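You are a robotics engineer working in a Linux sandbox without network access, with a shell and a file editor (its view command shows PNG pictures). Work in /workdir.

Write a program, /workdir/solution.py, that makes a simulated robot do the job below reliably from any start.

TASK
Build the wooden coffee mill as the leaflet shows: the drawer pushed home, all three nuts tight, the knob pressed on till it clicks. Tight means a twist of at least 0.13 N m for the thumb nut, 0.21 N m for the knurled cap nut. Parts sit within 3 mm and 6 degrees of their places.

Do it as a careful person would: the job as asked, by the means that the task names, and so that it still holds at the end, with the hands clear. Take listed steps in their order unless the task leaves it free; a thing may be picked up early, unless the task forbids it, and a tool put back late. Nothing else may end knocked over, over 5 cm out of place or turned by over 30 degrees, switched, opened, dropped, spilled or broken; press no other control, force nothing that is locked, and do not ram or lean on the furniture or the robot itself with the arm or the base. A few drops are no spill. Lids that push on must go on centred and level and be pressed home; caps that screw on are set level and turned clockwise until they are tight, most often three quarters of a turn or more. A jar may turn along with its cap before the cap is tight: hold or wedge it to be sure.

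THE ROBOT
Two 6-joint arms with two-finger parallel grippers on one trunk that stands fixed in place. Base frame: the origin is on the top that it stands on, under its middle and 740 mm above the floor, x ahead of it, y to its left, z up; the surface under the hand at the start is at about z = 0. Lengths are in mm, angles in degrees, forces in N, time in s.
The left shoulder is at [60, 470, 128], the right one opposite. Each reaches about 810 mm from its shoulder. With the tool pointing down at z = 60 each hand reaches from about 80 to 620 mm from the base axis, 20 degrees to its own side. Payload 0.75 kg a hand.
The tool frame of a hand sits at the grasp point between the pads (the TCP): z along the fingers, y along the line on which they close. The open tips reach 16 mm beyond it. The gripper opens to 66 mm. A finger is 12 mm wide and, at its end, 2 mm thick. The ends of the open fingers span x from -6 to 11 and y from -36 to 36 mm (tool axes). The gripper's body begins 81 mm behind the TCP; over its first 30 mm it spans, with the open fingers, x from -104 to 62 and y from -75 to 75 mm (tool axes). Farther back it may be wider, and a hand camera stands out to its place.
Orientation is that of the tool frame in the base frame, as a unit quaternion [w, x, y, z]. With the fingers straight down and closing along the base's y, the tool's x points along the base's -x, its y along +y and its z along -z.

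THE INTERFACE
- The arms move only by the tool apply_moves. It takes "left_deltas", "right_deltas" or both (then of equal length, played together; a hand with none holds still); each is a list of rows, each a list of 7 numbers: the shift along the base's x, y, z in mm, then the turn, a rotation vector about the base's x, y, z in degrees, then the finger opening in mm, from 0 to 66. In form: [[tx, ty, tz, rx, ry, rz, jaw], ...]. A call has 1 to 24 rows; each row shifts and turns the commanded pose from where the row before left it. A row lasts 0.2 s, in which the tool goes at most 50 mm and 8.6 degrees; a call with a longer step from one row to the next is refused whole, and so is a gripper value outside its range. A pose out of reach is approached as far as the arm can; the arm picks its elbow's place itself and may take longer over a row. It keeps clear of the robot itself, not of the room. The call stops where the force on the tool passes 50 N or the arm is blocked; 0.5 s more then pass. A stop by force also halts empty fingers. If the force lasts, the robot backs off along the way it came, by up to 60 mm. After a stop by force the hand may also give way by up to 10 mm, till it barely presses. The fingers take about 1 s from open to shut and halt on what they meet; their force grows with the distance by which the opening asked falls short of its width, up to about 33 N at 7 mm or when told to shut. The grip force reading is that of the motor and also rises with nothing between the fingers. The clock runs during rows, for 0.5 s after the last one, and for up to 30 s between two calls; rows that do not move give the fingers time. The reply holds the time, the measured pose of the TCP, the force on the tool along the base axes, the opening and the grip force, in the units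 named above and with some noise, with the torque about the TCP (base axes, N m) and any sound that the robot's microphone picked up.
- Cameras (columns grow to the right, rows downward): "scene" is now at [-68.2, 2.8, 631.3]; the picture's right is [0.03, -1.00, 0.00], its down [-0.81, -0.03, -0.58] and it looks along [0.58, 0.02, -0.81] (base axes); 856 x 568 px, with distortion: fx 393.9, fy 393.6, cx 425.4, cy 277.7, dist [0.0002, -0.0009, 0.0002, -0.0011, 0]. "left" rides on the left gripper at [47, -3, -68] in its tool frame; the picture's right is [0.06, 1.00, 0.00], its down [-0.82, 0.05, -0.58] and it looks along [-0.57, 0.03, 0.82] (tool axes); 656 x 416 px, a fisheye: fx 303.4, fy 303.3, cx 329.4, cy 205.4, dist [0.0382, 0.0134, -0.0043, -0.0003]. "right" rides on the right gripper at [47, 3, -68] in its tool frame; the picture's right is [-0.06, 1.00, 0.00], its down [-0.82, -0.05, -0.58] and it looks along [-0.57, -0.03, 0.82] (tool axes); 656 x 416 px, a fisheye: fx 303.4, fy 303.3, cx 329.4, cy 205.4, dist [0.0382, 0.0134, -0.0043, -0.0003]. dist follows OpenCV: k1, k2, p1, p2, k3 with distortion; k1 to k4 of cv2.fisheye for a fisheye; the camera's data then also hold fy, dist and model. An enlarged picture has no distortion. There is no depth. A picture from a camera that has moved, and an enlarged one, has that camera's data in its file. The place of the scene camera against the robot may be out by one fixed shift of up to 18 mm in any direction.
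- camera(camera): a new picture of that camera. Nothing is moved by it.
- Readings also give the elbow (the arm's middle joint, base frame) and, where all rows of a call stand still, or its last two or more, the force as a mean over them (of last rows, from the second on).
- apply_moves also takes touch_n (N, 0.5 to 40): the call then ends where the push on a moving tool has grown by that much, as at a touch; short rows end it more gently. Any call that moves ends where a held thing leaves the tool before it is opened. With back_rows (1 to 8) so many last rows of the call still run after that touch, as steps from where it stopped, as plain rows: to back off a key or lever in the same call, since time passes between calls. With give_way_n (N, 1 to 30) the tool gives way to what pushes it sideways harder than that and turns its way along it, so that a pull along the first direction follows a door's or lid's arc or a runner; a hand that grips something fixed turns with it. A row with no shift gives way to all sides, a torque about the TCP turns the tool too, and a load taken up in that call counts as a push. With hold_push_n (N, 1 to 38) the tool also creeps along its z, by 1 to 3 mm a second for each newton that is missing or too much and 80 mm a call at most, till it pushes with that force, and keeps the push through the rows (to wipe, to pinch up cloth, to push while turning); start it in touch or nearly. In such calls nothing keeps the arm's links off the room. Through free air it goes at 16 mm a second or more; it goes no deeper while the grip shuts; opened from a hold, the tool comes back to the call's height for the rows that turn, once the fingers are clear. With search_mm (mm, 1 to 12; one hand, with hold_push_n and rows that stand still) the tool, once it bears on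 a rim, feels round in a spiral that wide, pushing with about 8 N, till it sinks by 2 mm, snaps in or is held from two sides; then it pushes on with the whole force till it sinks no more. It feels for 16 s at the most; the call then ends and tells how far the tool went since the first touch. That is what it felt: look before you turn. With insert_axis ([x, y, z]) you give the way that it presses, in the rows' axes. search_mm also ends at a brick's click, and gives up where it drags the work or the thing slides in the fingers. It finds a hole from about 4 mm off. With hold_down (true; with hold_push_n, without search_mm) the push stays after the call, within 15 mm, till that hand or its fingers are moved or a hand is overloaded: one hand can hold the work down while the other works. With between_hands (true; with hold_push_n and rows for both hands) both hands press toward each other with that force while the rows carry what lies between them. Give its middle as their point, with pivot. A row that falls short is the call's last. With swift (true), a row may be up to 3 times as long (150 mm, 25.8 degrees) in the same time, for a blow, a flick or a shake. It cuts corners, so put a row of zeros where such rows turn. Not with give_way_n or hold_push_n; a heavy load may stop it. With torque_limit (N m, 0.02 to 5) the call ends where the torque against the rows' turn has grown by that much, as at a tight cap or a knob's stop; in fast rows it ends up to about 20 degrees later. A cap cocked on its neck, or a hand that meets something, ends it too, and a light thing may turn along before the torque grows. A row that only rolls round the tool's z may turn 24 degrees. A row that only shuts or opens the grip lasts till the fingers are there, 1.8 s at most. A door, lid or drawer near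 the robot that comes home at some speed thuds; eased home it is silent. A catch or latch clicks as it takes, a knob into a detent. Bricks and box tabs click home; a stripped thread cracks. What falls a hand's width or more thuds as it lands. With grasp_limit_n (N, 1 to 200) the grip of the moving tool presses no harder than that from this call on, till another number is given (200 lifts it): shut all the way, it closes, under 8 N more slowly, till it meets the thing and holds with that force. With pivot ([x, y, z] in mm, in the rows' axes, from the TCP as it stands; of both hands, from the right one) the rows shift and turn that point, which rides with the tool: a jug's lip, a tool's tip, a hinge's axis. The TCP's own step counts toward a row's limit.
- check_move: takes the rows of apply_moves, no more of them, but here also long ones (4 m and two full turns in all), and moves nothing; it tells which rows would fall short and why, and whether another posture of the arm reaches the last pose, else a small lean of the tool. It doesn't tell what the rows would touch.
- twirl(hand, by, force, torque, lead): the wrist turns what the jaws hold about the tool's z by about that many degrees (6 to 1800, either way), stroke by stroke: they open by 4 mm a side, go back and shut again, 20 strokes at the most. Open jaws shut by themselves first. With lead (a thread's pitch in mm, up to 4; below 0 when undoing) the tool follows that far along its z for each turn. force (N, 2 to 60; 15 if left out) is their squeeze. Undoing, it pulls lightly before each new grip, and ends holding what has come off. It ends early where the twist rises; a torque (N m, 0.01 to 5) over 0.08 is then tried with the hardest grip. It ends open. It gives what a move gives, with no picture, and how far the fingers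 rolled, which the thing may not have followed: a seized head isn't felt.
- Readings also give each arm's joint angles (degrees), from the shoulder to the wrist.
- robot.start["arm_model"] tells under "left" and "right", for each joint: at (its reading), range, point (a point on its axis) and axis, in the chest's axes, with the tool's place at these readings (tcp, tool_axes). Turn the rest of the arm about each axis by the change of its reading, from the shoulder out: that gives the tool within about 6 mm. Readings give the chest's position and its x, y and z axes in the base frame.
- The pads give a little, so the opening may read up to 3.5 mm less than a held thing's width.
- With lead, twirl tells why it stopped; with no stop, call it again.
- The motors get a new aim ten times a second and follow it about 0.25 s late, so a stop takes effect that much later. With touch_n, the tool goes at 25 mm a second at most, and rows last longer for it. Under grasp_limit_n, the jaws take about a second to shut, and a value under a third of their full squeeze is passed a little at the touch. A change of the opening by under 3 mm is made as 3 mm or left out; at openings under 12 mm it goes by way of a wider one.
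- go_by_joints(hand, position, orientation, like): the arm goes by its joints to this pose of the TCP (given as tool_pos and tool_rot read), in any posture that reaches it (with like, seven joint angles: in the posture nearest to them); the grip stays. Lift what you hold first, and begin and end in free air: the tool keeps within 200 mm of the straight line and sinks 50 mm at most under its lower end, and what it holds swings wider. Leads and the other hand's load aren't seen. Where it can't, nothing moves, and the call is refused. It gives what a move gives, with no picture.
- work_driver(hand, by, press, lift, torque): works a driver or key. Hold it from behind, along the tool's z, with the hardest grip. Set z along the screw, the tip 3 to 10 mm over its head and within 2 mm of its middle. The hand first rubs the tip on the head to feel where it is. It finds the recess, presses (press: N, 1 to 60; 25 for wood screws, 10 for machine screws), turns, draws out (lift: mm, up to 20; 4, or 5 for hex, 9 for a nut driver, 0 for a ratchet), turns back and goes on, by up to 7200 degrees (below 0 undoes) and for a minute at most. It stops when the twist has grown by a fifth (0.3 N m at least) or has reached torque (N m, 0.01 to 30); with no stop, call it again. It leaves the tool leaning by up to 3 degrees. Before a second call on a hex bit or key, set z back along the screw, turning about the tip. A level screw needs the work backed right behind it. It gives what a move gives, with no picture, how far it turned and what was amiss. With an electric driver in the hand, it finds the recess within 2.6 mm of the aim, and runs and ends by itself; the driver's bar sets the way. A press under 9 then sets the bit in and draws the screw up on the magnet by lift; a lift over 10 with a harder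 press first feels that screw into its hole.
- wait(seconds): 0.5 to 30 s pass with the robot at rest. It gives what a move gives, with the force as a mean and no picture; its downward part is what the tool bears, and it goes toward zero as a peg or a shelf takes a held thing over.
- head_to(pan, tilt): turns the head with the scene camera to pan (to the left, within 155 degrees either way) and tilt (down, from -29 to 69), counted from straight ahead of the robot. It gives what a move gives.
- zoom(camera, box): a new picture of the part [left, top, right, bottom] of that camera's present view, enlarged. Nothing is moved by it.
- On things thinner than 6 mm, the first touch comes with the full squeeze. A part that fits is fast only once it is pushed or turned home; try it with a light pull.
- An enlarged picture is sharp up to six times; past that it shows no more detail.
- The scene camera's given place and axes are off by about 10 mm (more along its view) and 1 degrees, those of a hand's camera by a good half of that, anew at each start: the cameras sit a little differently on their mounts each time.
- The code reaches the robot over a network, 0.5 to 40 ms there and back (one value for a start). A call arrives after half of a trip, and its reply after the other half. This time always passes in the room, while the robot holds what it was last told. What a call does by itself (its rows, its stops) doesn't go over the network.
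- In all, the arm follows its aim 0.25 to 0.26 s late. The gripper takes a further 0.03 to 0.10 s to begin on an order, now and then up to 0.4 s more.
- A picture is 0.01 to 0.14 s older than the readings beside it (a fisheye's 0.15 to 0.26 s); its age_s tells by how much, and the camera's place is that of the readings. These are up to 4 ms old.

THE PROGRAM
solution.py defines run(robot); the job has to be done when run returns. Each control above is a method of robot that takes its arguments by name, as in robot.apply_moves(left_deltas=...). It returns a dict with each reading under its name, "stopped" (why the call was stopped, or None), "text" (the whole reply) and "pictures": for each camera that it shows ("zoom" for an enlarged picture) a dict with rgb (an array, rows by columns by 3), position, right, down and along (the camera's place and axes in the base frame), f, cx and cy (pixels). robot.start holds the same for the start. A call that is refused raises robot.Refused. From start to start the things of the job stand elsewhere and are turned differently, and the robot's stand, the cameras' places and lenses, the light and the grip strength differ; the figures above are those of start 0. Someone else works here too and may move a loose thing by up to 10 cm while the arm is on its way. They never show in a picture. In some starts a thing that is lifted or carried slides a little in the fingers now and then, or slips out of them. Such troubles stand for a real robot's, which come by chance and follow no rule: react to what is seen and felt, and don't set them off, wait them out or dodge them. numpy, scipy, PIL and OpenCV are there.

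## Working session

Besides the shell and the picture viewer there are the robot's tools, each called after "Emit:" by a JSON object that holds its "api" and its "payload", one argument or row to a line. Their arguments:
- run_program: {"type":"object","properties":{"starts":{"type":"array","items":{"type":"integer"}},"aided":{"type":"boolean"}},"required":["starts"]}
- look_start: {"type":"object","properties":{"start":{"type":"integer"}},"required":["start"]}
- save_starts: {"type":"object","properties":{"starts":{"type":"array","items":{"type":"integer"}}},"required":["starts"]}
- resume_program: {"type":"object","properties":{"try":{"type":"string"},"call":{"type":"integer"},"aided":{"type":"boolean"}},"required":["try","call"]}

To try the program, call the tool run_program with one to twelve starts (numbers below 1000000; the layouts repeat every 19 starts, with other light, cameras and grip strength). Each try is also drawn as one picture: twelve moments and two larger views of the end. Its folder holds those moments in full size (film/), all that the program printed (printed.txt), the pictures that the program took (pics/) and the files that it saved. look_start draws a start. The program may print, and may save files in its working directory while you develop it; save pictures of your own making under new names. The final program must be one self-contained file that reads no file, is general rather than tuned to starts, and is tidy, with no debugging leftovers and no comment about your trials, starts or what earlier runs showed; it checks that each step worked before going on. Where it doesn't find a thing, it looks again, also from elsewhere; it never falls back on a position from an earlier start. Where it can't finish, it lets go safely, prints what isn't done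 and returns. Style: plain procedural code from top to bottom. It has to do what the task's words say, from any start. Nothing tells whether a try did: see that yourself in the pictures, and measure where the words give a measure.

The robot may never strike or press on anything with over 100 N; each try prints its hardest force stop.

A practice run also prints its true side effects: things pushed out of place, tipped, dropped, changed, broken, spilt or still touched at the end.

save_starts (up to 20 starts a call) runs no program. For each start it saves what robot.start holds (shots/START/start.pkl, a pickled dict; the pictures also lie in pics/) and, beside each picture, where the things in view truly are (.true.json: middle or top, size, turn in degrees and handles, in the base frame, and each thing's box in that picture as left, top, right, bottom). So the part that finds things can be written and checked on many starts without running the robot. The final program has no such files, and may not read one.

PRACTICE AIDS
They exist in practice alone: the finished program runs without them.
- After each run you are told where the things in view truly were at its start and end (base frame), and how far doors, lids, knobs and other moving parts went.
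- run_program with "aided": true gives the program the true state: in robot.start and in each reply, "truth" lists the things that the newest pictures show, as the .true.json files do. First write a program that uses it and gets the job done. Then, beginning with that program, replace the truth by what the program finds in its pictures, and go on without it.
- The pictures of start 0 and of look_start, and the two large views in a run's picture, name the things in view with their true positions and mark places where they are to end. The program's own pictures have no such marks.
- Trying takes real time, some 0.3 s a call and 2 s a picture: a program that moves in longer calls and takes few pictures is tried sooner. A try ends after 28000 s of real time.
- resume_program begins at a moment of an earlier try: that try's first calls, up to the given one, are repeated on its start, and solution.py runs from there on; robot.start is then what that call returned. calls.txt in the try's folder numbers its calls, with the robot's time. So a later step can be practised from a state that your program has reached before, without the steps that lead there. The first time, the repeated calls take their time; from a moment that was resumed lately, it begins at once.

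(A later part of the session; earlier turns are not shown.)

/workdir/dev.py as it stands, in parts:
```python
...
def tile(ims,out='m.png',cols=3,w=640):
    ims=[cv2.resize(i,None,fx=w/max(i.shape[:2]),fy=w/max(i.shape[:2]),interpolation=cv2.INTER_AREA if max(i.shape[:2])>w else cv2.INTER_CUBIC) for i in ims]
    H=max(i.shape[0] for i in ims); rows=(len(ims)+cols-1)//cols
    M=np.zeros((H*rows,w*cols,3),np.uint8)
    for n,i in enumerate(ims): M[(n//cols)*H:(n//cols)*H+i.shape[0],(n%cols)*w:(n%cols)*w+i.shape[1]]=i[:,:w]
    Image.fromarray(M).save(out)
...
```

Emit:
{"api": "run_program", "payload": {
  "starts": [52,53,54,55,56,57,58,59,60,61,64,65]
}}

```text
start 52: the program ran to its end; ended at 1609 s after 967 calls; force stops 0; side effects: none; picture: runs/039_start52/film.png
truly, at the start (base frame, mm): mill case middle [214.0, 66.0, 72.0], turned -75.0 degrees; burr shaft middle [98.0, -50.0, 49.0], turned 147.0 degrees; ring burr middle [118.0, 252.0, 3.0], turned -175.0 degrees; mill hopper middle [257.0, 430.0, 19.0], turned 29.0 degrees; bearing bridge middle [3.0, 295.0, -1.0], turned -108.0 degrees; nylon collar middle [194.0, -265.0, 0.0], turned -140.0 degrees; notched wheel middle [225.0, -68.0, -2.0], turned 125.0 degrees; mill crank middle [308.0, -78.0, 6.0], turned 123.0 degrees; mill drawer middle [70.0, -158.0, 14.0], turned -102.0 degrees; thumb nut middle [163.0, 184.0, 0.0], turned -161.0 degrees; thumb nut middle [210.0, 268.0, 0.0], turned 146.0 degrees; knurled cap nut middle [344.0, -230.0, 3.0], turned 150.0 degrees; crank knob middle [102.0, 168.0, 8.0], turned 176.0 degrees; shaft block middle [285.0, 201.0, 2.0], turned -79.0 degrees; leaflet middle [522.0, 135.0, 126.0], turned -73.0 degrees
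truly, at the end (base frame, mm): mill case middle [215.0, 65.0, 72.0], turned 1.0 degrees; burr shaft middle [215.0, 65.0, 130.0], turned 111.0 degrees; ring burr middle [215.0, 65.0, 91.0], turned -180.0 degrees; mill hopper middle [215.0, 65.0, 99.0], turned 78.0 degrees; bearing bridge middle [215.0, 65.0, 135.0], turned 1.0 degrees; nylon collar middle [215.0, 65.0, 146.0], turned -93.0 degrees; notched wheel middle [215.0, 65.0, 157.0], turned -116.0 degrees; mill crank middle [235.0, 99.0, 175.0], turned 60.0 degrees; mill drawer middle [215.0, 41.0, 26.0], turned 1.0 degrees; thumb nut middle [265.0, 66.0, 146.0], turned -97.0 degrees; thumb nut middle [165.0, 64.0, 146.0], turned -137.0 degrees; knurled cap nut middle [215.0, 65.0, 185.0], turned 170.0 degrees; crank knob middle [255.0, 134.0, 191.0], turned 38.0 degrees; shaft block middle [285.0, 201.0, 2.0], turned -79.0 degrees; leaflet middle [522.0, 135.0, 126.0], turned -73.0 degrees
Trying again, as the drawer is not where it was.
Trying again, as the cap nut is not where it was.
The mill is built.

start 53: the program ran to its end; ended at 814 s after 378 calls; force stops 0; side effects: none; picture: runs/039_start53/film.png
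truly, at the start (base frame, mm): mill case middle [234.0, -46.0, 78.0], turned -93.0 degrees; burr shaft middle [302.0, -158.0, 55.0], turned 27.0 degrees; ring burr middle [77.0, -91.0, 9.0], turned 90.0 degrees; mill hopper middle [74.0, 251.0, 25.0], turned -30.0 degrees; bearing bridge middle [239.0, 129.0, 5.0], turned 86.0 degrees; nylon collar middle [78.0, -161.0, 6.0], turned -110.0 degrees; notched wheel middle [242.0, -216.0, 4.0], turned 0.0 degrees; mill crank middle [362.0, -224.0, 12.0], turned -108.0 degrees; mill drawer middle [218.0, -424.0, 20.0], turned 36.0 degrees; thumb nut middle [189.0, 84.0, 6.0], turned -65.0 degrees; thumb nut middle [395.0, 368.0, 6.0], turned -85.0 degrees; knurled cap nut middle [396.0, -11.0, 9.0], turned -1.0 degrees; crank knob middle [138.0, -190.0, 14.0], turned -149.0 degrees; shaft block middle [376.0, 87.0, 8.0], turned -91.0 degrees; leaflet middle [560.0, -111.0, 132.0], turned -78.0 degrees
truly, at the end (base frame, mm): mill case middle [208.0, -45.0, 78.0], turned -67.0 degrees; burr shaft middle [302.0, -158.0, 55.0], turned 27.0 degrees; ring burr middle [329.0, -346.0, 9.0], turned 30.0 degrees; bearing bridge middle [239.0, 129.0, 5.0], turned 86.0 degrees; nylon collar middle [29.0, -227.0, 6.0], turned -95.0 degrees; notched wheel middle [242.0, -216.0, 4.0], turned 0.0 degrees; mill crank middle [362.0, -224.0, 12.0], turned -108.0 degrees; mill drawer middle [218.0, -424.0, 20.0], turned 36.0 degrees; thumb nut middle [189.0, 84.0, 6.0], turned -65.0 degrees; knurled cap nut middle [396.0, -11.0, 9.0], turned -1.0 degrees; shaft block middle [376.0, 87.0, 8.0], turned -91.0 degrees
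Trying again, as the case is nowhere to be seen.
Trying again, as the case is nowhere to be seen.
Trying again, as the case is nowhere to be seen.
Trying again, as the case is nowhere to be seen.
Trying again, as the case is nowhere to be seen.
Trying again, as the case is nowhere to be seen.
Trying again, as the case is nowhere to be seen.
Trying again, as the case is nowhere to be seen.
Trying again, as the case is nowhere to be seen.
Stopped: the case is nowhere to be seen. Not done: drawer, shaft, ring, hopper, bridge, thumb nut 1, thumb nut 2, collar, wheel, crank, cap nut, knob

start 54: the program ran to its end; ended at 1720 s after 1018 calls; force stops 0; side effects: none; picture: runs/039_start54/film.png
truly, at the start (base frame, mm): mill case middle [355.0, 43.0, 69.0], turned 166.0 degrees; burr shaft middle [202.0, 132.0, 47.0], turned 45.0 degrees; ring burr middle [224.0, 380.0, 1.0], turned 76.0 degrees; mill hopper middle [339.0, 373.0, 16.0], turned 13.0 degrees; bearing bridge middle [123.0, 278.0, -4.0], turned 164.0 degrees; nylon collar middle [312.0, -103.0, -2.0], turned -41.0 degrees; notched wheel middle [317.0, -211.0, -4.0], turned 7.0 degrees; mill crank middle [394.0, -115.0, 4.0], turned 86.0 degrees; mill drawer middle [530.0, -255.0, 11.0], turned -4.0 degrees; thumb nut middle [250.0, 170.0, -2.0], turned 70.0 degrees; thumb nut middle [483.0, 349.0, -2.0], turned -139.0 degrees; knurled cap nut middle [247.0, -59.0, 1.0], turned -133.0 degrees; crank knob middle [249.0, -164.0, 5.0], turned -136.0 degrees; shaft block middle [395.0, 181.0, -1.0], turned -85.0 degrees; leaflet middle [608.0, 91.0, 124.0], turned -73.0 degrees
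truly, at the end (base frame, mm): mill case middle [149.0, -19.0, 69.0], turned 86.0 degrees; burr shaft middle [149.0, -19.0, 128.0], turned -42.0 degrees; ring burr middle [149.0, -19.0, 89.0], turned 86.0 degrees; mill hopper middle [149.0, -19.0, 96.0], turned 90.0 degrees; bearing bridge middle [149.0, -19.0, 132.0], turned -93.0 degrees; nylon collar middle [149.0, -19.0, 144.0], turned -12.0 degrees; notched wheel middle [149.0, -19.0, 155.0], turned -33.0 degrees; mill crank middle [115.0, 3.0, 173.0], turned 146.0 degrees; mill drawer middle [173.0, -20.0, 23.0], turned 87.0 degrees; thumb nut middle [145.0, -69.0, 144.0], turned -27.0 degrees; thumb nut middle [152.0, 31.0, 144.0], turned 171.0 degrees; knurled cap nut middle [148.0, -19.0, 183.0], turned -51.0 degrees; crank knob middle [82.0, 25.0, 188.0], turned 161.0 degrees; shaft block middle [395.0, 181.0, -1.0], turned -85.0 degrees
Trying again, as the bridge is not where it was.
Trying again, as the cap nut slipped from the fingers.
The mill is built.

start 55: the program ran to its end; ended at 1599 s after 945 calls; force stops 0; side effects: none; picture: runs/039_start55/film.png
truly, at the start (base frame, mm): mill case middle [345.0, -25.0, 76.0], turned 62.0 degrees; burr shaft middle [172.0, 90.0, 54.0], turned 42.0 degrees; ring burr middle [278.0, 339.0, 8.0], turned 73.0 degrees; mill hopper middle [401.0, 260.0, 23.0], turned -106.0 degrees; bearing bridge middle [216.0, 202.0, 3.0], turned -14.0 degrees; nylon collar middle [470.0, -267.0, 5.0], turned -15.0 degrees; notched wheel middle [209.0, -154.0, 3.0], turned 166.0 degrees; mill crank middle [166.0, -30.0, 11.0], turned 94.0 degrees; mill drawer middle [232.0, -324.0, 18.0], turned 54.0 degrees; thumb nut middle [343.0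, 168.0, 5.0], turned 81.0 degrees; thumb nut middle [564.0, 325.0, 5.0], turned 154.0 degrees; knurled cap nut middle [447.0, -166.0, 8.0], turned -48.0 degrees; crank knob middle [390.0, -170.0, 12.0], turned 95.0 degrees; shaft block middle [426.0, 153.0, 6.0], turned 90.0 degrees; leaflet middle [632.0, -92.0, 131.0], turned -85.0 degrees
truly, at the end (base frame, mm): mill case middle [162.0, -44.0, 76.0], turned 83.0 degrees; burr shaft middle [162.0, -44.0, 135.0], turned 13.0 degrees; ring burr middle [162.0, -44.0, 96.0], turned 83.0 degrees; mill hopper middle [162.0, -44.0, 103.0], turned -60.0 degrees; bearing bridge middle [162.0, -44.0, 139.0], turned -97.0 degrees; nylon collar middle [162.0, -44.0, 151.0], turned 29.0 degrees; notched wheel middle [162.0, -44.0, 162.0], turned 10.0 degrees; mill crank middle [131.0, -19.0, 180.0], turned 142.0 degrees; mill drawer middle [186.0, -46.0, 30.0], turned 83.0 degrees; thumb nut middle [156.0, -93.0, 151.0], turned -14.0 degrees; thumb nut middle [168.0, 6.0, 151.0], turned 163.0 degrees; knurled cap nut middle [162.0, -44.0, 190.0], turned 43.0 degrees; crank knob middle [99.0, 6.0, 195.0], turned 39.0 degrees; shaft block middle [426.0, 153.0, 6.0], turned 90.0 degrees
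The mill is built.

start 56: the program ran to its end; ended at 1547 s after 928 calls; force stops 0; side effects: none; picture: runs/039_start56/film.png
truly, at the start (base frame, mm): mill case middle [300.0, 10.0, 77.0], turned -99.0 degrees; burr shaft middle [138.0, 284.0, 55.0], turned -136.0 degrees; ring burr middle [169.0, 377.0, 9.0], turned -34.0 degrees; mill hopper middle [282.0, 393.0, 24.0], turned 45.0 degrees; bearing bridge middle [127.0, 70.0, 4.0], turned -105.0 degrees; nylon collar middle [174.0, -123.0, 6.0], turned 81.0 degrees; notched wheel middle [472.0, 59.0, 4.0], turned -128.0 degrees; mill crank middle [456.0, -141.0, 12.0], turned 131.0 degrees; mill drawer middle [212.0, -268.0, 19.0], turned 60.0 degrees; thumb nut middle [470.0, 153.0, 6.0], turned -166.0 degrees; thumb nut middle [354.0, 503.0, 6.0], turned 130.0 degrees; knurled cap nut middle [314.0, -209.0, 9.0], turned -176.0 degrees; crank knob middle [363.0, -302.0, 13.0], turned 160.0 degrees; shaft block middle [410.0, 241.0, 26.0], turned -82.0 degrees; leaflet middle [622.0, 235.0, 132.0], turned -92.0 degrees
truly, at the end (base frame, mm): mill case middle [278.0, 121.0, 77.0], turned -27.0 degrees; burr shaft middle [278.0, 121.0, 136.0], turned -155.0 degrees; ring burr middle [278.0, 121.0, 97.0], turned -28.0 degrees; mill hopper middle [277.0, 121.0, 104.0], turned 106.0 degrees; bearing bridge middle [277.0, 121.0, 140.0], turned -27.0 degrees; nylon collar middle [277.0, 122.0, 152.0], turned 89.0 degrees; notched wheel middle [277.0, 122.0, 163.0], turned 175.0 degrees; mill crank middle [311.0, 143.0, 181.0], turned 34.0 degrees; mill drawer middle [267.0, 100.0, 31.0], turned -27.0 degrees; thumb nut middle [234.0, 144.0, 152.0], turned -51.0 degrees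; thumb nut middle [322.0, 98.0, 152.0], turned 134.0 degrees; knurled cap nut middle [278.0, 121.0, 191.0], turned -22.0 degrees; crank knob middle [344.0, 166.0, 196.0], turned -10.0 degrees; shaft block middle [410.0, 241.0, 26.0], turned -82.0 degrees; leaflet middle [622.0, 235.0, 132.0], turned -92.0 degrees
Trying again, as the thumb nut 2 is not where it was.
The mill is built.

start 57: the program ran to its end; ended at 2063 s after 1212 calls; force stops 0; side effects: none; picture: runs/039_start57/film.png
truly, at the start (base frame, mm): mill case middle [362.0, -84.0, 78.0], turned 114.0 degrees; burr shaft middle [281.0, 112.0, 56.0], turned 138.0 degrees; ring burr middle [194.0, 269.0, 9.0], turned 91.0 degrees; mill hopper middle [511.0, 220.0, 25.0], turned -118.0 degrees; bearing bridge middle [380.0, 194.0, 5.0], turned 107.0 degrees; nylon collar middle [343.0, -358.0, 6.0], turned -111.0 degrees; notched wheel middle [197.0, 53.0, 4.0], turned 173.0 degrees; mill crank middle [176.0, -228.0, 12.0], turned 77.0 degrees; mill drawer middle [504.0, -402.0, 20.0], turned -108.0 degrees; thumb nut middle [388.0, 295.0, 6.0], turned 55.0 degrees; thumb nut middle [515.0, -85.0, 6.0], turned -132.0 degrees; knurled cap nut middle [487.0, -142.0, 9.0], turned 137.0 degrees; crank knob middle [273.0, 50.0, 14.0], turned 156.0 degrees; shaft block middle [452.0, 60.0, 8.0], turned -92.0 degrees; leaflet middle [660.0, -91.0, 132.0], turned -93.0 degrees
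truly, at the end (base frame, mm): mill case middle [150.0, -55.0, 78.0], turned 85.0 degrees; burr shaft middle [150.0, -55.0, 136.0], turned 135.0 degrees; ring burr middle [150.0, -55.0, 97.0], turned 85.0 degrees; mill hopper middle [150.0, -56.0, 105.0], turned 71.0 degrees; bearing bridge middle [150.0, -55.0, 141.0], turned 85.0 degrees; nylon collar middle [150.0, -55.0, 152.0], turned -41.0 degrees; notched wheel middle [150.0, -55.0, 163.0], turned 157.0 degrees; mill crank middle [118.0, -31.0, 181.0], turned 143.0 degrees; mill drawer middle [174.0, -57.0, 32.0], turned 85.0 degrees; thumb nut middle [145.0, -105.0, 152.0], turned -113.0 degrees; thumb nut middle [154.0, -5.0, 152.0], turned 146.0 degrees; knurled cap nut middle [150.0, -54.0, 191.0], turned -40.0 degrees; crank knob middle [86.0, -7.0, 197.0], turned 127.0 degrees
The mill is built.

start 58: the program ran to its end; ended at 1593 s after 961 calls; force stops 0; side effects: none; picture: runs/039_start58/film.png
truly, at the start (base frame, mm): mill case middle [301.0, -37.0, 73.0], turned -100.0 degrees; burr shaft middle [83.0, 108.0, 50.0], turned -167.0 degrees; ring burr middle [338.0, 248.0, 4.0], turned 170.0 degrees; mill hopper middle [478.0, 229.0, 20.0], turned -78.0 degrees; bearing bridge middle [165.0, -2.0, 0.0], turned 139.0 degrees; nylon collar middle [317.0, 94.0, 1.0], turned -74.0 degrees; notched wheel middle [156.0, -95.0, -1.0], turned 166.0 degrees; mill crank middle [259.0, -141.0, 7.0], turned -177.0 degrees; mill drawer middle [349.0, -273.0, 15.0], turned 1.0 degrees; thumb nut middle [574.0, 317.0, 1.0], turned -109.0 degrees; thumb nut middle [140.0, 198.0, 1.0], turned -82.0 degrees; knurled cap nut middle [134.0, -271.0, 4.0], turned 64.0 degrees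; crank knob middle [212.0, -409.0, 9.0], turned 32.0 degrees; shaft block middle [423.0, 77.0, 3.0], turned -100.0 degrees; leaflet middle [544.0, -204.0, 127.0], turned -95.0 degrees
truly, at the end (base frame, mm): mill case middle [191.0, -31.0, 73.0], turned -56.0 degrees; burr shaft middle [190.0, -32.0, 131.0], turned 175.0 degrees; ring burr middle [190.0, -31.0, 92.0], turned 124.0 degrees; mill hopper middle [191.0, -32.0, 100.0], turned 22.0 degrees; bearing bridge middle [190.0, -32.0, 135.0], turned 124.0 degrees; nylon collar middle [190.0, -32.0, 147.0], turned -90.0 degrees; notched wheel middle [190.0, -32.0, 158.0], turned -163.0 degrees; mill crank middle [230.0, -29.0, 176.0], turned 4.0 degrees; mill drawer middle [171.0, -45.0, 27.0], turned -56.0 degrees; thumb nut middle [218.0, -73.0, 147.0], turned -90.0 degrees; thumb nut middle [163.0, 10.0, 147.0], turned 29.0 degrees; knurled cap nut middle [191.0, -32.0, 186.0], turned 124.0 degrees; crank knob middle [270.0, -27.0, 191.0], turned -5.0 degrees; leaflet middle [544.0, -204.0, 127.0], turned -95.0 degrees
Trying again, as the thumb nut 2 is not where it was.
The mill is built.

start 59: the program ran to its end; ended at 1590 s after 978 calls; force stops 0; side effects: none; picture: runs/039_start59/film.png
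truly, at the start (base frame, mm): mill case middle [353.0, 4.0, 73.0], turned -104.0 degrees; burr shaft middle [165.0, 131.0, 50.0], turned -166.0 degrees; ring burr middle [410.0, 223.0, 4.0], turned 71.0 degrees; mill hopper middle [357.0, 414.0, 20.0], turned 90.0 degrees; bearing bridge middle [154.0, -39.0, 0.0], turned 97.0 degrees; nylon collar middle [210.0, 58.0, 1.0], turned -100.0 degrees; notched wheel middle [513.0, 77.0, -1.0], turned -146.0 degrees; mill crank middle [339.0, -300.0, 7.0], turned 158.0 degrees; mill drawer middle [103.0, -203.0, 15.0], turned -112.0 degrees; thumb nut middle [534.0, 230.0, 1.0], turned 40.0 degrees; thumb nut middle [348.0, 243.0, 1.0], turned -163.0 degrees; knurled cap nut middle [534.0, -91.0, 4.0], turned -149.0 degrees; crank knob middle [231.0, -362.0, 9.0], turned -105.0 degrees; shaft block middle [431.0, 150.0, 3.0], turned -88.0 degrees; leaflet middle [671.0, 9.0, 127.0], turned -89.0 degrees
truly, at the end (base frame, mm): mill case middle [298.0, 88.0, 73.0], turned -14.0 degrees; burr shaft middle [298.0, 87.0, 131.0], turned -143.0 degrees; ring burr middle [298.0, 87.0, 92.0], turned 165.0 degrees; mill hopper middle [298.0, 87.0, 100.0], turned -46.0 degrees; bearing bridge middle [298.0, 87.0, 136.0], turned 166.0 degrees; nylon collar middle [298.0, 87.0, 147.0], turned -93.0 degrees; notched wheel middle [297.0, 87.0, 158.0], turned 174.0 degrees; mill crank middle [326.0, 116.0, 176.0], turned 46.0 degrees; mill drawer middle [291.0, 64.0, 27.0], turned -14.0 degrees; thumb nut middle [346.0, 76.0, 147.0], turned 91.0 degrees; thumb nut middle [249.0, 100.0, 147.0], turned -166.0 degrees; knurled cap nut middle [298.0, 87.0, 186.0], turned 97.0 degrees; crank knob middle [354.0, 145.0, 192.0],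 turned 15.0 degrees; shaft block middle [431.0, 150.0, 3.0], turned -88.0 degrees
Trying again, as the crank is not where it was.
The mill is built.

start 60: the program ran to its end; ended at 1742 s after 1035 calls; force stops 0; side effects: none; picture: runs/039_start60/film.png
truly, at the start (base frame, mm): mill case middle [258.0, 25.0, 74.0], turned -90.0 degrees; burr shaft middle [417.0, 13.0, 52.0], turned 77.0 degrees; ring burr middle [237.0, 299.0, 5.0], turned -114.0 degrees; mill hopper middle [137.0, 293.0, 21.0], turned 180.0 degrees; bearing bridge middle [79.0, 187.0, 1.0], turned 23.0 degrees; nylon collar middle [334.0, -123.0, 2.0], turned -49.0 degrees; notched wheel middle [107.0, 61.0, 0.0], turned 146.0 degrees; mill crank middle [257.0, -133.0, 8.0], turned 82.0 degrees; mill drawer middle [71.0, -280.0, 16.0], turned -117.0 degrees; thumb nut middle [335.0, 352.0, 2.0], turned -8.0 degrees; thumb nut middle [448.0, 93.0, 2.0], turned 152.0 degrees; knurled cap nut middle [81.0, -39.0, 5.0], turned -59.0 degrees; crank knob middle [121.0, -104.0, 10.0], turned 164.0 degrees; shaft block middle [346.0, 171.0, 4.0], turned -80.0 degrees
truly, at the end (base frame, mm): mill case middle [239.0, 57.0, 74.0], turned -36.0 degrees; burr shaft middle [239.0, 56.0, 132.0], turned 77.0 degrees; ring burr middle [239.0, 57.0, 93.0], turned 143.0 degrees; mill hopper middle [239.0, 56.0, 101.0], turned -37.0 degrees; bearing bridge middle [239.0, 56.0, 137.0], turned 143.0 degrees; nylon collar middle [239.0, 56.0, 148.0], turned -56.0 degrees; notched wheel middle [239.0, 56.0, 159.0], turned -174.0 degrees; mill crank middle [275.0, 74.0, 177.0], turned 26.0 degrees; mill drawer middle [225.0, 37.0, 28.0], turned -36.0 degrees; thumb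 nut middle [199.0, 86.0, 148.0], turned 58.0 degrees; thumb nut middle [279.0, 27.0, 148.0], turned -154.0 degrees; knurled cap nut middle [239.0, 56.0, 187.0], turned 167.0 degrees; crank knob middle [311.0, 91.0, 193.0], turned 10.0 degrees; shaft block middle [346.0, 171.0, 4.0], turned -80.0 degrees
The mill is built.

start 61: the program ran to its end; ended at 1484 s after 911 calls; force stops 0; side effects: none; picture: runs/039_start61/film.png
truly, at the start (base frame, mm): mill case middle [283.0, 98.0, 70.0], turned -109.0 degrees; burr shaft middle [378.0, -143.0, 48.0], turned 95.0 degrees; ring burr middle [350.0, 287.0, 2.0], turned -151.0 degrees; mill hopper middle [502.0, 252.0, 17.0], turned 163.0 degrees; bearing bridge middle [88.0, 93.0, -3.0], turned -30.0 degrees; nylon collar middle [143.0, -343.0, -1.0], turned -37.0 degrees; notched wheel middle [94.0, -219.0, -3.0], turned -13.0 degrees; mill crank middle [316.0, -104.0, 5.0], turned 66.0 degrees; mill drawer middle [459.0, -283.0, 12.0], turned 57.0 degrees; thumb nut middle [512.0, 99.0, -1.0], turned -123.0 degrees; thumb nut middle [267.0, 303.0, -1.0], turned 131.0 degrees; knurled cap nut middle [330.0, -296.0, 2.0], turned -113.0 degrees; crank knob middle [156.0, -136.0, 6.0], turned 92.0 degrees; shaft block middle [443.0, 166.0, 0.0], turned -97.0 degrees; leaflet middle [657.0, 39.0, 125.0], turned -97.0 degrees
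truly, at the end (base frame, mm): mill case middle [204.0, -53.0, 70.0], turned -67.0 degrees; burr shaft middle [204.0, -54.0, 128.0], turned 105.0 degrees; ring burr middle [204.0, -53.0, 90.0], turned 113.0 degrees; mill hopper middle [204.0, -54.0, 97.0], turned 102.0 degrees; bearing bridge middle [204.0, -54.0, 133.0], turned -68.0 degrees; nylon collar middle [205.0, -54.0, 144.0], turned 58.0 degrees; notched wheel middle [205.0, -54.0, 155.0], turned -54.0 degrees; mill crank middle [244.0, -59.0, 173.0], turned -7.0 degrees; mill drawer middle [182.0, -63.0, 24.0], turned -67.0 degrees; thumb nut middle [185.0, -7.0, 144.0], turned -45.0 degrees; thumb nut middle [224.0, -100.0, 144.0], turned -90.0 degrees; knurled cap nut middle [205.0, -54.0, 184.0], turned 29.0 degrees; crank knob middle [284.0, -64.0, 188.0], turned 98.0 degrees; shaft block middle [443.0, 166.0, 0.0], turned -97.0 degrees
Trying again, as the hopper is not where it was.
The mill is built.

start 64: the program ran to its end; ended at 1636 s after 1004 calls; force stops 0; side effects: none; picture: runs/039_start64/film.png
truly, at the start (base frame, mm): mill case middle [350.0, -44.0, 71.0], turned -98.0 degrees; burr shaft middle [391.0, 167.0, 49.0], turned -159.0 degrees; ring burr middle [432.0, 455.0, 3.0], turned 6.0 degrees; mill hopper middle [427.0, 353.0, 18.0], turned 29.0 degrees; bearing bridge middle [94.0, 228.0, -2.0], turned 80.0 degrees; nylon collar middle [242.0, 44.0, 0.0], turned -44.0 degrees; notched wheel middle [162.0, 77.0, -2.0], turned 102.0 degrees; mill crank middle [341.0, -186.0, 6.0], turned 12.0 degrees; mill drawer middle [158.0, -294.0, 13.0], turned 102.0 degrees; thumb nut middle [488.0, 238.0, 0.0], turned 30.0 degrees; thumb nut middle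 [610.0, 177.0, 0.0], turned -162.0 degrees; knurled cap nut middle [130.0, -22.0, 3.0], turned 128.0 degrees; crank knob middle [291.0, 166.0, 7.0], turned 106.0 degrees; leaflet middle [637.0, -112.0, 126.0], turned -104.0 degrees; shaft block middle [459.0, 145.0, 1.0], turned -94.0 degrees
truly, at the end (base frame, mm): mill case middle [261.0, -65.0, 71.0], turned -72.0 degrees; burr shaft middle [261.0, -65.0, 130.0], turned 158.0 degrees; ring burr middle [261.0, -65.0, 91.0], turned -71.0 degrees; mill hopper middle [261.0, -66.0, 98.0], turned 151.0 degrees; bearing bridge middle [261.0, -66.0, 134.0], turned 108.0 degrees; nylon collar middle [261.0, -66.0, 146.0], turned -112.0 degrees; notched wheel middle [261.0, -66.0, 157.0], turned 156.0 degrees; mill crank middle [299.0, -74.0, 175.0], turned -13.0 degrees; mill drawer middle [238.0, -72.0, 25.0], turned -72.0 degrees; thumb nut middle [276.0, -112.0, 146.0], turned -15.0 degrees; thumb nut middle [245.0, -17.0, 146.0], turned -119.0 degrees; knurled cap nut middle [261.0, -65.0, 185.0], turned 49.0 degrees; crank knob middle [339.0, -84.0, 190.0], turned -112.0 degrees; shaft block middle [459.0, 145.0, 1.0], turned -94.0 degrees
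Trying again, as the ring is not where it was.
The mill is built.

start 65: the program ran to its end; ended at 1831 s after 1071 calls; force stops 0; side effects: none; picture: runs/039_start65/film.png
truly, at the start (base frame, mm): mill case middle [10.0, 131.0, 75.0], turned 93.0 degrees; burr shaft middle [-101.0, 74.0, 53.0], turned -11.0 degrees; ring burr middle [-127.0, 152.0, 7.0], turned -3.0 degrees; mill hopper middle [146.0, -295.0, 22.0], turned -1.0 degrees; bearing bridge middle [36.0, -80.0, 2.0], turned -5.0 degrees; nylon collar middle [226.0, 407.0, 4.0], turned 117.0 degrees; notched wheel middle [104.0, 28.0, 2.0], turned -3.0 degrees; mill crank middle [-63.0, 314.0, 10.0], turned 165.0 degrees; mill drawer middle [180.0, 284.0, 17.0], turned 71.0 degrees; thumb nut middle [229.0, 45.0, 4.0], turned 56.0 degrees; thumb nut middle [185.0, -141.0, 4.0], turned 76.0 degrees; knurled cap nut middle [-168.0, 245.0, 7.0], turned 144.0 degrees; crank knob middle [124.0, 180.0, 11.0], turned 35.0 degrees
truly, at the end (base frame, mm): mill case middle [92.0, 160.0, 75.0], turned 86.0 degrees; mill hopper middle [92.0, 161.0, 102.0], turned -115.0 degrees; bearing bridge middle [92.0, 161.0, 138.0], turned -94.0 degrees; notched wheel middle [92.0, 161.0, 161.0], turned -7.0 degrees; mill crank middle [60.0, 183.0, 178.0], turned 145.0 degrees; mill drawer middle [116.0, 158.0, 29.0], turned 86.0 degrees; thumb nut middle [89.0, 110.0, 150.0], turned 172.0 degrees; crank knob middle [27.0, 207.0, 194.0], turned 129.0 degrees
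Trying again, as the left arm finds no way.
The mill is built.
```

```bash
cd /workdir; ls runs/039_start53; ls runs/039_start53/pics | grep png | tr '\n' ' '; echo; head -5 runs/039_start53/calls.txt | cut -c1-250; cat dev.py | head -60; cat runs/039_start53/pics/$(ls runs/039_start53/pics | grep json | tail -1) | head -c 900
```

```text
calls.txt
film
film.png
pics
printed.txt
solution.py
000_left.png 000_right.png 000_scene.png 001_zoom.png 002_zoom.png 009_scene.png 010_zoom.png 013_scene.png 016_zoom.png 018_zoom.png 021_zoom.png 023_zoom.png 026_zoom.png 030_zoom.png 032_zoom.png 036_zoom.png 039_zoom.png 042_zoom.png 044_zoom.png 047_zoom.png 051_zoom.png 055_zoom.png 059_scene.png 061_scene.png 062_zoom.png 063_zoom.png 064_zoom.png 065_zoom.png 066_zoom.png 068_zoom.png 069_zoom.png 070_zoom.png 071_zoom.png 072_zoom.png 073_zoom.png 075_zoom.png 076_zoom.png 077_zoom.png 078_zoom.png 080_zoom.png 081_zoom.png 082_zoom.png 083_zoom.png 085_zoom.png 086_zoom.png 087_zoom.png 090_right.png 091_zoom.png 093_right.png 094_zoom.png 097_right.png 098_zoom.png 100_right.png 101_zoom.png 104_right.png 105_zoom.png 107_right.png 108_zoom.png 109_zoom.png 110_zoom.png 112_zoom.png 113_zoom.png 114_zoom.png 115_zoom.png 117_zoom.png 118_zoom.png 119_zoom.png 121_right.png 122_zoom.png 125_right.png 126_zoom.png 128_right.png 129_zoom.png 130_zoom.png 131_zoom.png 132_zoom.png 134_zoom.png 135_zoom.png 136_zoom.png 137_zoom.png 138_zoom.png 139_zoom.png 142_right.png 143_zoom.png 145_right.png 146_zoom.png 150_scene.png 151_zoom.png 152_zoom.png 153_zoom.png 154_zoom.png 155_zoom.png 157_left.png 158_zoom.png 162_right.png 163_zoom.png 166_scene.png 167_zoom.png 168_zoom.png 169_zoom.png 170_zoom.png 171_zoom.png 173_right.png 174_zoom.png 177_right.png 178_zoom.png 181_scene.png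 182_zoom.png 183_zoom.png 184_zoom.png 185_zoom.png 186_zoom.png 188_scene.png 189_zoom.png 190_zoom.png 191_zoom.png 192_zoom.png 193_zoom.png 195_right.png 196_zoom.png 199_right.png 200_zoom.png 201_zoom.png 202_zoom.png 203_zoom.png 204_zoom.png 206_right.png 207_zoom.png 209_right.png 210_zoom.png 213_right.png 214_zoom.png 215_zoom.png 216_zoom.png 217_zoom.png 218_zoom.png 220_right.png 221_zoom.png 222_zoom.png 223_zoom.png 224_zoom.png 226_zoom.png 228_right.png 229_zoom.png 230_zoom.png 231_zoom.png 232_zoom.png 233_zoom.png 237_left.png 238_zoom.png 240_left.png 241_zoom.png 242_zoom.png 243_zoom.png 244_zoom.png 245_zoom.png 249_right.png 250_zoom.png 254_left.png 255_zoom.png 256_zoom.png 257_zoom.png 258_zoom.png 260_zoom.png 262_left.png 263_zoom.png 264_zoom.png 265_zoom.png 266_zoom.png 267_zoom.png 270_left.png 271_zoom.png 274_zoom.png 276_zoom.png 283_zoom.png 295_zoom.png 297_zoom.png 300_zoom.png 302_zoom.png 309_zoom.png 321_zoom.png 323_right.png 337_right.png 340_right.png 342_right.png 344_right.png 346_right.png 348_right.png 351_right.png 353_right.png 355_right.png 357_right.png 359_right.png 362_right.png 364_right.png 366_right.png 368_right.png 370_right.png 372_right.png 375_right.png 377_right.png 379_right.png 381_right.png 383_right.png 385_right.png 388_right.png 390_right.png 392_right.png 394_right.png 396_right.png 398_right.png 401_right.png 403_right.png 405_right.png 407_right.png 409_right.png 411_right.png 414_right.png 416_right.png 418_right.png 420_right.png 422_right.png 
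1 1.1 s zoom
2 2.1 s zoom
3 3.0 s go_by_joints
4 3.7 s go_by_joints
5 7.0 s apply_moves
import json,pickle,glob,sys,time
from PIL import Image
for f in sorted(glob.glob('/workdir/src/*.py')): exec(compile(open(f).read(),f,'exec'))
np.set_printoptions(precision=2,suppress=True,linewidth=200)
def load(path):
    path=path.replace('.png','')
    p=json.load(open(path+'.json')); p['rgb']=np.array(Image.open(path+'.png').convert('RGB')); return as_view(p)
def rp(run,n):
    return load(glob.glob(f'/workdir/runs/{run:03d}_*/pics/{n:03d}_*.png')[0])
def draw(view,items,others=(),gamma=0.6,k=1,crop=False):
    im=(255*(view['rgb']/255.)**gamma).astype(np.uint8)
    im=cv2.resize(im,None,fx=k,fy=k,interpolation=cv2.INTER_CUBIC); allp=[]
    for j,(solids,T) in enumerate(items):
        oth=list(others)+[s for i,(ss,TT) in enumerate(items) if i!=j for s in placed(ss,TT)]
        P,Tn=visible_edges(solids,T,view,oth)
        for u in (project(view,carry(T,P))+.5)*k-.5:
            cv2.circle(im,(int(u[0]*16),int(u[1]*16)),14,[(255,0,255),(0,255,255),(255,0,0),(0,255,0)][j%4],-1,cv2.LINE_AA,4); allp.append(u)
    if crop and allp:
        a=np.maximum(np.min(allp,0)-25,0).astype(int);b=(np.max(allp,0)+25).astype(int); im=im[a[1]:b[1],a[0]:b[0]]
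    return im
def tile(ims,out='m.png',cols=3,w=640):
    ims=[cv2.resize(i,None,fx=w/max(i.shape[:2]),fy=w/max(i.shape[:2]),interpolation=cv2.INTER_AREA if max(i.shape[:2])>w else cv2.INTER_CUBIC) for i in ims]
    H=max(i.shape[0] for i in ims); rows=(len(ims)+cols-1)//cols
    M=np.zeros((H*rows,w*cols,3),np.uint8)
    for n,i in enumerate(ims): M[(n//cols)*H:(n//cols)*H+i.shape[0],(n%cols)*w:(n%cols)*w+i.shape[1]]=i[:,:w]
    Image.fromarray(M).save(out)
def shift_search(solids,T,view,mm,blur_mm=0.6,others=(),top=4):
    P,Tn=visible_edges(solids,T,view,others)
    sc=pixels_per_mm(view,carry(T,P.mean(0))); st=max(1,len(P)//250); px,nm=edge_pixels(view,T,P[::st],Tn[::st])
    g=np.arange(-mm,mm+.01,blur_mm*1.5)*sc
    G=np.stack(np.meshgrid(g,g),-1)
    s=agreement(view,px[None,None]+G[:,:,None],nm,blur_mm*sc).mean(-1)
    pk=np.argwhere(s==ndimage.maximum_filter(s,5)); pk=pk[np.argsort(-s[tuple(pk.T)])][:top]
    c=carry(T,P.mean(0)); out=[]
    for i,j in pk:
        a=view['at']; d=carry(inv(a),c); d2=d+np.r_[G[i,j]/view['f']*d[2],0]
        w=np.cross(unit(d),unit(d2)); out.append(a@pose(turn=np.degrees(w))@inv(a)@T)
    return out
def locate(solids,T,view,mm=25,blur=0.8,spread=(20,20,20,4,4,4)):
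    r=[(*refine(solids,c,[view],spread,reaches=(5,3,2,1.2,.7,.4)),0) for c in shift_search(solids,T,view,mm,blur)]
    return max(r,key=lambda x:x[1])
def fitshape(make,par,free,obs,reaches=(2,1.2,.8,.5,.4,.3),sig=3.):
    """obs: list of [views,T]; joint fit of shape and poses"""
    par=dict(par); p0=dict(par); n=len(free)
    for reach in reaches:
      for it in range(2):
        base=make(par); pert=[make(dict(par,**{k:par[k]+1e-3})) for k in free]
        H=np.zeros((n+6*len(obs),)*2); g=np.zeros(len(H)); data=[]
        for o,(views,T) in enumerate(obs):
          for v in views:
            eye=carry(inv(T),v['at'][:3,3]); Cn,P,Tn,sh=edge_points(base,eye)
            k=sh&in_frame(v,project(v,carry(T,P)))&~hidden(base,Cn,eye)
            px,nm=edge_pixels(v,T,P[k],Tn[k]); sc=pixels_per_mm(v,carry(T,P[k].mean(0)))
            m,w=nearest_edges(v,px,nm,reach*sc); J=np.zeros((k.sum(),len(H)))
            for i,s in enumerate(pert):
                Q=edge_points(s,eye)[1]
                if len(Q)==len(P): J[:,i]=np.clip(((project(v,carry(T,Q[k]))-px)*nm).sum(1)/1e-3,-2*sc,2*sc)
            for i,s in enumerate(np.eye(6)): J[:,n+6*o+i]=((project(v,carry(nudge(T,.01*s),P[k]))-px)*nm).sum(1)/.01
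            data.append((J,m,w,np.full(len(m),max(reach*sc,3)/3)))
        J,m,w,wd=[np.concatenate(x) for x in zip(*data)]
{"position": [41.1, -267.0, 304.7], "right": [-0.8327, 0.5047, -0.2279], "down": [0.0111, 0.4269, 0.9043], "along": [0.5536, 0.7504, -0.361], "f": 303.4, "cx": 329.4, "cy": 205.4, "fy": 303.3, "dist": [0.0382, 0.0134, -0.0043, -0.0003], "model": "fisheye", "age_s": 0.211}
```

View /workdir/runs/039_start53/film.png

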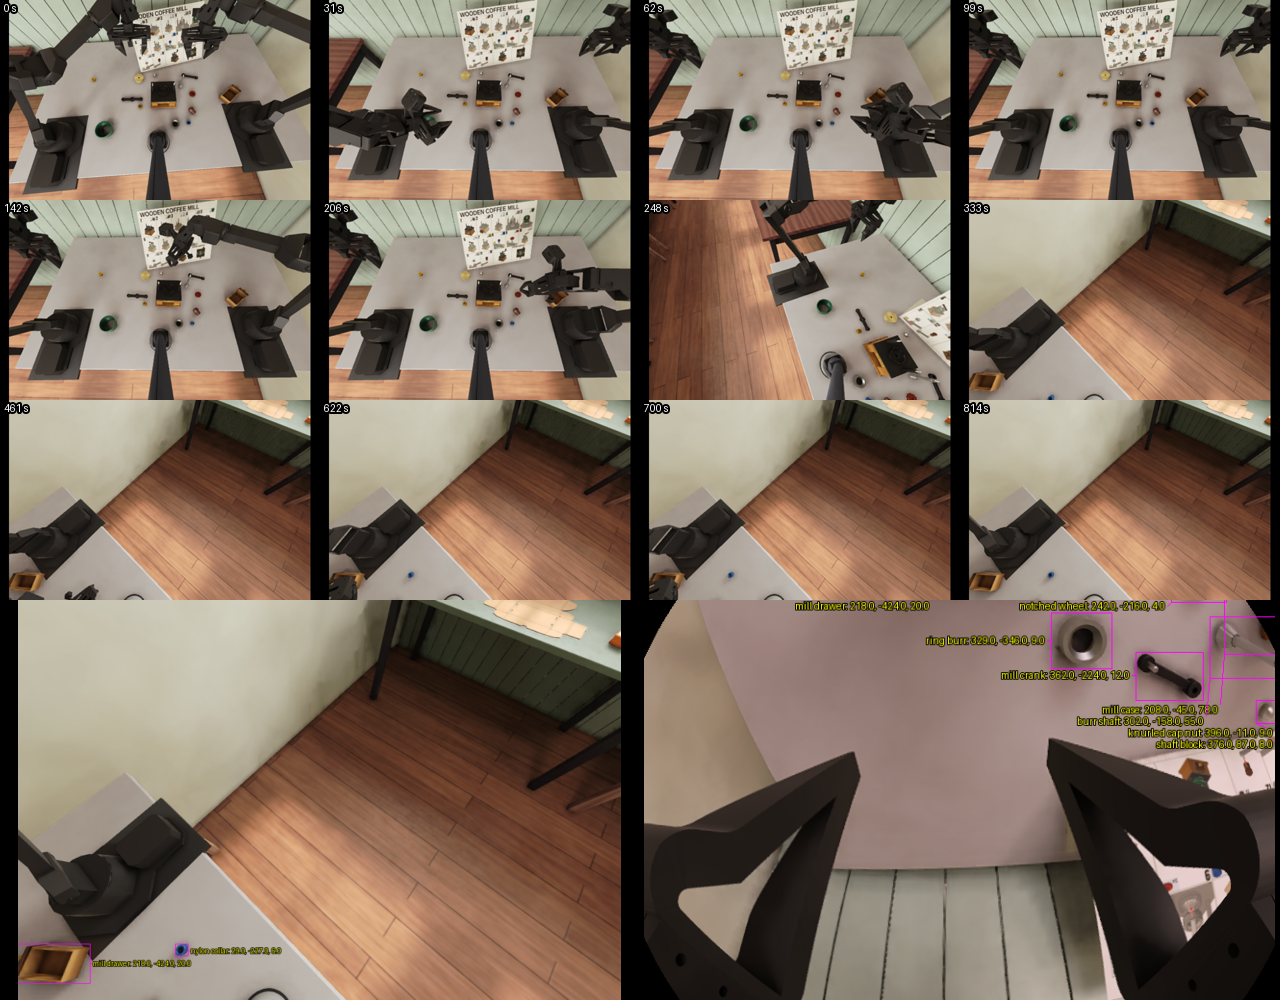

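```bash
cd /workdir && cat > an50.py <<'E'
exec(open('dev.py').read())
d='runs/039_start53/pics/'
tile([np.array(Image.open(d+n+'.png').convert('RGB')) for n in ['000_right','000_left','002_zoom','340_right','342_right','344_right','042_zoom','094_zoom','091_zoom']],w=520)
E
python3 an50.py; cat src/d_fit.py
```

```text
# ---------------------------------------------------------------- pictures, and fitting solids to their edges

def as_view(picture):
    """A picture with its camera. 'at' is the camera's pose: x to the right, y down, z along the view."""
    at = pose(picture['position'])
    at[:3, :3] = Rotation.from_matrix(np.array([picture[k] for k in ('right', 'down', 'along')]).T).as_matrix()
    rgb = np.asarray(picture['rgb'])
    return dict(at=at, rgb=rgb, tone=np.sqrt(rgb.astype(np.float32) + 4), f=picture['f'],
                centre=np.array([picture['cx'], picture['cy']]), layers={}, screens=[],
                fisheye=picture['dist'] if picture.get('model') == 'fisheye' else None)


def project(view, points):
    p = carry(inv(view['at']), points)
    if view['fisheye'] is None:
        return p[..., :2] / np.maximum(p[..., 2:], 1e-3) * view['f'] + view['centre']
    r = np.hypot(p[..., :1], p[..., 1:2]) + 1e-9
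    a = np.minimum(np.arctan2(r, p[..., 2:]), 1.5)
    return p[..., :2] / r * a * np.polyval(list(view['fisheye'])[::-1] + [1], a * a) * view['f'] + view['centre']


def rays_through(view, pixels):
    """The directions in which these pixels look."""
    p = (np.asarray(pixels, float) - view['centre']) / view['f']
    if view['fisheye'] is not None:
        a = r = np.linalg.norm(p, axis=-1, keepdims=True) + 1e-9
        for _ in range(5):
            a = r / np.polyval(list(view['fisheye'])[::-1] + [1], a * a)
        p = p / r * np.tan(np.minimum(a, 1.5))
    return unit(np.concatenate([p, np.ones_like(p[..., :1])], -1)) @ view['at'][:3, :3].T


def in_frame(view, pixels, margin=3):
    height, width = view['rgb'].shape[:2]
    inside = (pixels > margin).all(-1) & (pixels < np.array([width, height]) - 1 - margin).all(-1)
    if view['fisheye'] is not None:
        inside &= np.linalg.norm(pixels - view['centre'], axis=-1) < 335
    return inside


def pixels_per_mm(view, point):
    across = unit(np.cross(point - view['at'][:3, 3], view['at'][:3, 1]))
    return size(project(view, point + across) - project(view, point))


def sample(image, pixels):
    """The image's values at these places."""
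    places = pixels.reshape(-1, 2).astype(np.float32)
    padded = np.zeros((len(places) // 1024 + 1, 1024, 2), np.float32)
    padded.reshape(-1, 2)[:len(places)] = places
    values = cv2.remap(image, padded, None, cv2.INTER_LINEAR, borderMode=cv2.BORDER_REPLICATE)
    return values.reshape(padded.size // 2, -1)[:len(places)].reshape(pixels.shape[:-1] + image.shape[2:])


def edge_layer(view, blur):
    """Per pixel, at this blur: the edge's strength and its doubled direction, and the strength of mere grain."""
    blur = 2 ** (round(2 * np.log2(max(blur, 1.0))) / 2)
    if blur not in view['layers']:
        soft = cv2.GaussianBlur(view['tone'], (0, 0), blur)
        gx, gy = (cv2.Sobel(soft, cv2.CV_32F, dx, 1 - dx, ksize=1) * (blur * 1.25) for dx in (1, 0))
        xx, yy, xy = (gx * gx).mean(2), (gy * gy).mean(2), (gx * gy).mean(2)
        grain = max(0.12, 3.0 * float(np.sqrt(np.percentile((xx + yy)[::3, ::3], 35))))
        view['layers'][blur] = np.dstack([xx + yy, xx - yy, 2 * xy]), grain
    return view['layers'][blur]


def visible_edges(solids, T, view, others=()):
    """Edge points and tangents, in the solids' own frame, that this view shows when they stand at T."""
    eye = view['at'][:3, 3]
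    corners, points, tangents, shows = edge_points(solids, carry(inv(T), eye))
    keep = np.flatnonzero(shows & in_frame(view, project(view, carry(T, points))))
    keep = keep[~hidden(placed(solids, T) + list(others) + view['screens'], carry(T, corners[keep]), eye)]
    return points[keep], tangents[keep]


def edge_pixels(view, T, points, tangents):
    pixels = project(view, carry(T, points))
    along = unit(project(view, carry(T, points + 0.1 * tangents)) - pixels)
    return pixels, np.stack([-along[..., 1], along[..., 0]], -1)


def across(values, normals):
    """From edge_layer's values: the squared strength across the normals less that along the edge."""
    nx, ny = normals[..., 0], normals[..., 1]
    return values[..., 1] * (nx * nx - ny * ny) + values[..., 2] * 2 * nx * ny


def agreement(view, pixels, normals, blur):
    """Near 1 where the picture has an edge of the expected direction, about 0 in clutter or on a blank."""
    layer, grain = edge_layer(view, blur)
    values = sample(layer, pixels)
    return across(values, normals) / (values[..., 0] + 4 * grain ** 2) * in_frame(view, pixels, 0)


def nearest_edges(view, pixels, normals, reach):
    """How far along each normal the likeliest edge lies, and how much it counts."""
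    layer, grain = edge_layer(view, reach / 6)
    steps = np.linspace(-1, 1, 25) * max(reach, 3.0)
    values = sample(layer, pixels[:, None] + steps[:, None] * normals[:, None])
    strength = np.sqrt(np.maximum(across(values, normals[:, None]), 0))
    before, middle, after = strength[:, :-2], strength[:, 1:-1], strength[:, 2:]
    clear = middle ** 2 / (values[:, 1:-1, 0] + grain ** 2)
    merit = ((middle >= before) & (middle > after)) * clear * middle ** 0.3 * np.exp(-2 * (steps[1:-1] / steps[-1]) ** 2)
    pick = np.arange(len(pixels)), merit.argmax(1)
    between = (after[pick] - before[pick]) / (2 * (2 * middle[pick] - before[pick] - after[pick]) + 1e-9)
    weight = (merit[pick] > 0) * clear[pick] ** 2 * middle[pick] / (middle[pick] + 3 * grain)
    return steps[1:-1][pick[1]] + np.clip(between, -1, 1) * (steps[1] - steps[0]), weight


def refine(solids, T, views, spread, others=(), reaches=(2.5, 1.6, 1.0, 0.6, 0.4)):
    """Moves T until the solids' edges lie on the pictures' edges.

    spread says how far each of the six freedoms may lie from T; reaches are the search widths in mm.
    Returns the pose and the share of edge points that found an edge; it is low if those all run one way.
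    """
    guess, stiff = T, np.diag(1 / np.array(spread, float) ** 2)
    for reach in reaches:
        edges = [visible_edges(solids, T, view, others) for view in views]
        for _ in range(3):
            found = []
            for view, (points, tangents) in zip(views, edges):
                if len(points):
                    scale = pixels_per_mm(view, carry(T, points.mean(0)))
                    pixels, normals = edge_pixels(view, T, points, tangents)
                    miss, weight = nearest_edges(view, pixels, normals, reach * scale)
                    moved = [project(view, carry(nudge(T, 0.01 * step), points)) - pixels for step in np.eye(6)]
                    found.append(((np.array(moved) * normals).sum(2).T / 0.01, miss, weight,
                                  np.full(len(miss), max(reach * scale, 3.0) / 3), normals))
            if not found:
                return T, 0.0
            rows, misses, weights, widths, normals = map(np.concatenate, zip(*found))
            step = np.zeros(6)
            for _ in range(4):
                trust = weights / (1 + ((misses - rows @ step) / widths) ** 2) ** 2
                weighted = rows.T * trust / (2 * widths) ** 2
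                step = np.linalg.solve(weighted @ rows + stiff, weighted @ misses + stiff @ gap(T, guess))
            T = nudge(T, step)
    return T, np.sqrt(abs(np.linalg.det(normals.T * trust @ normals)) / max(np.linalg.det(normals.T @ normals), 100))
```

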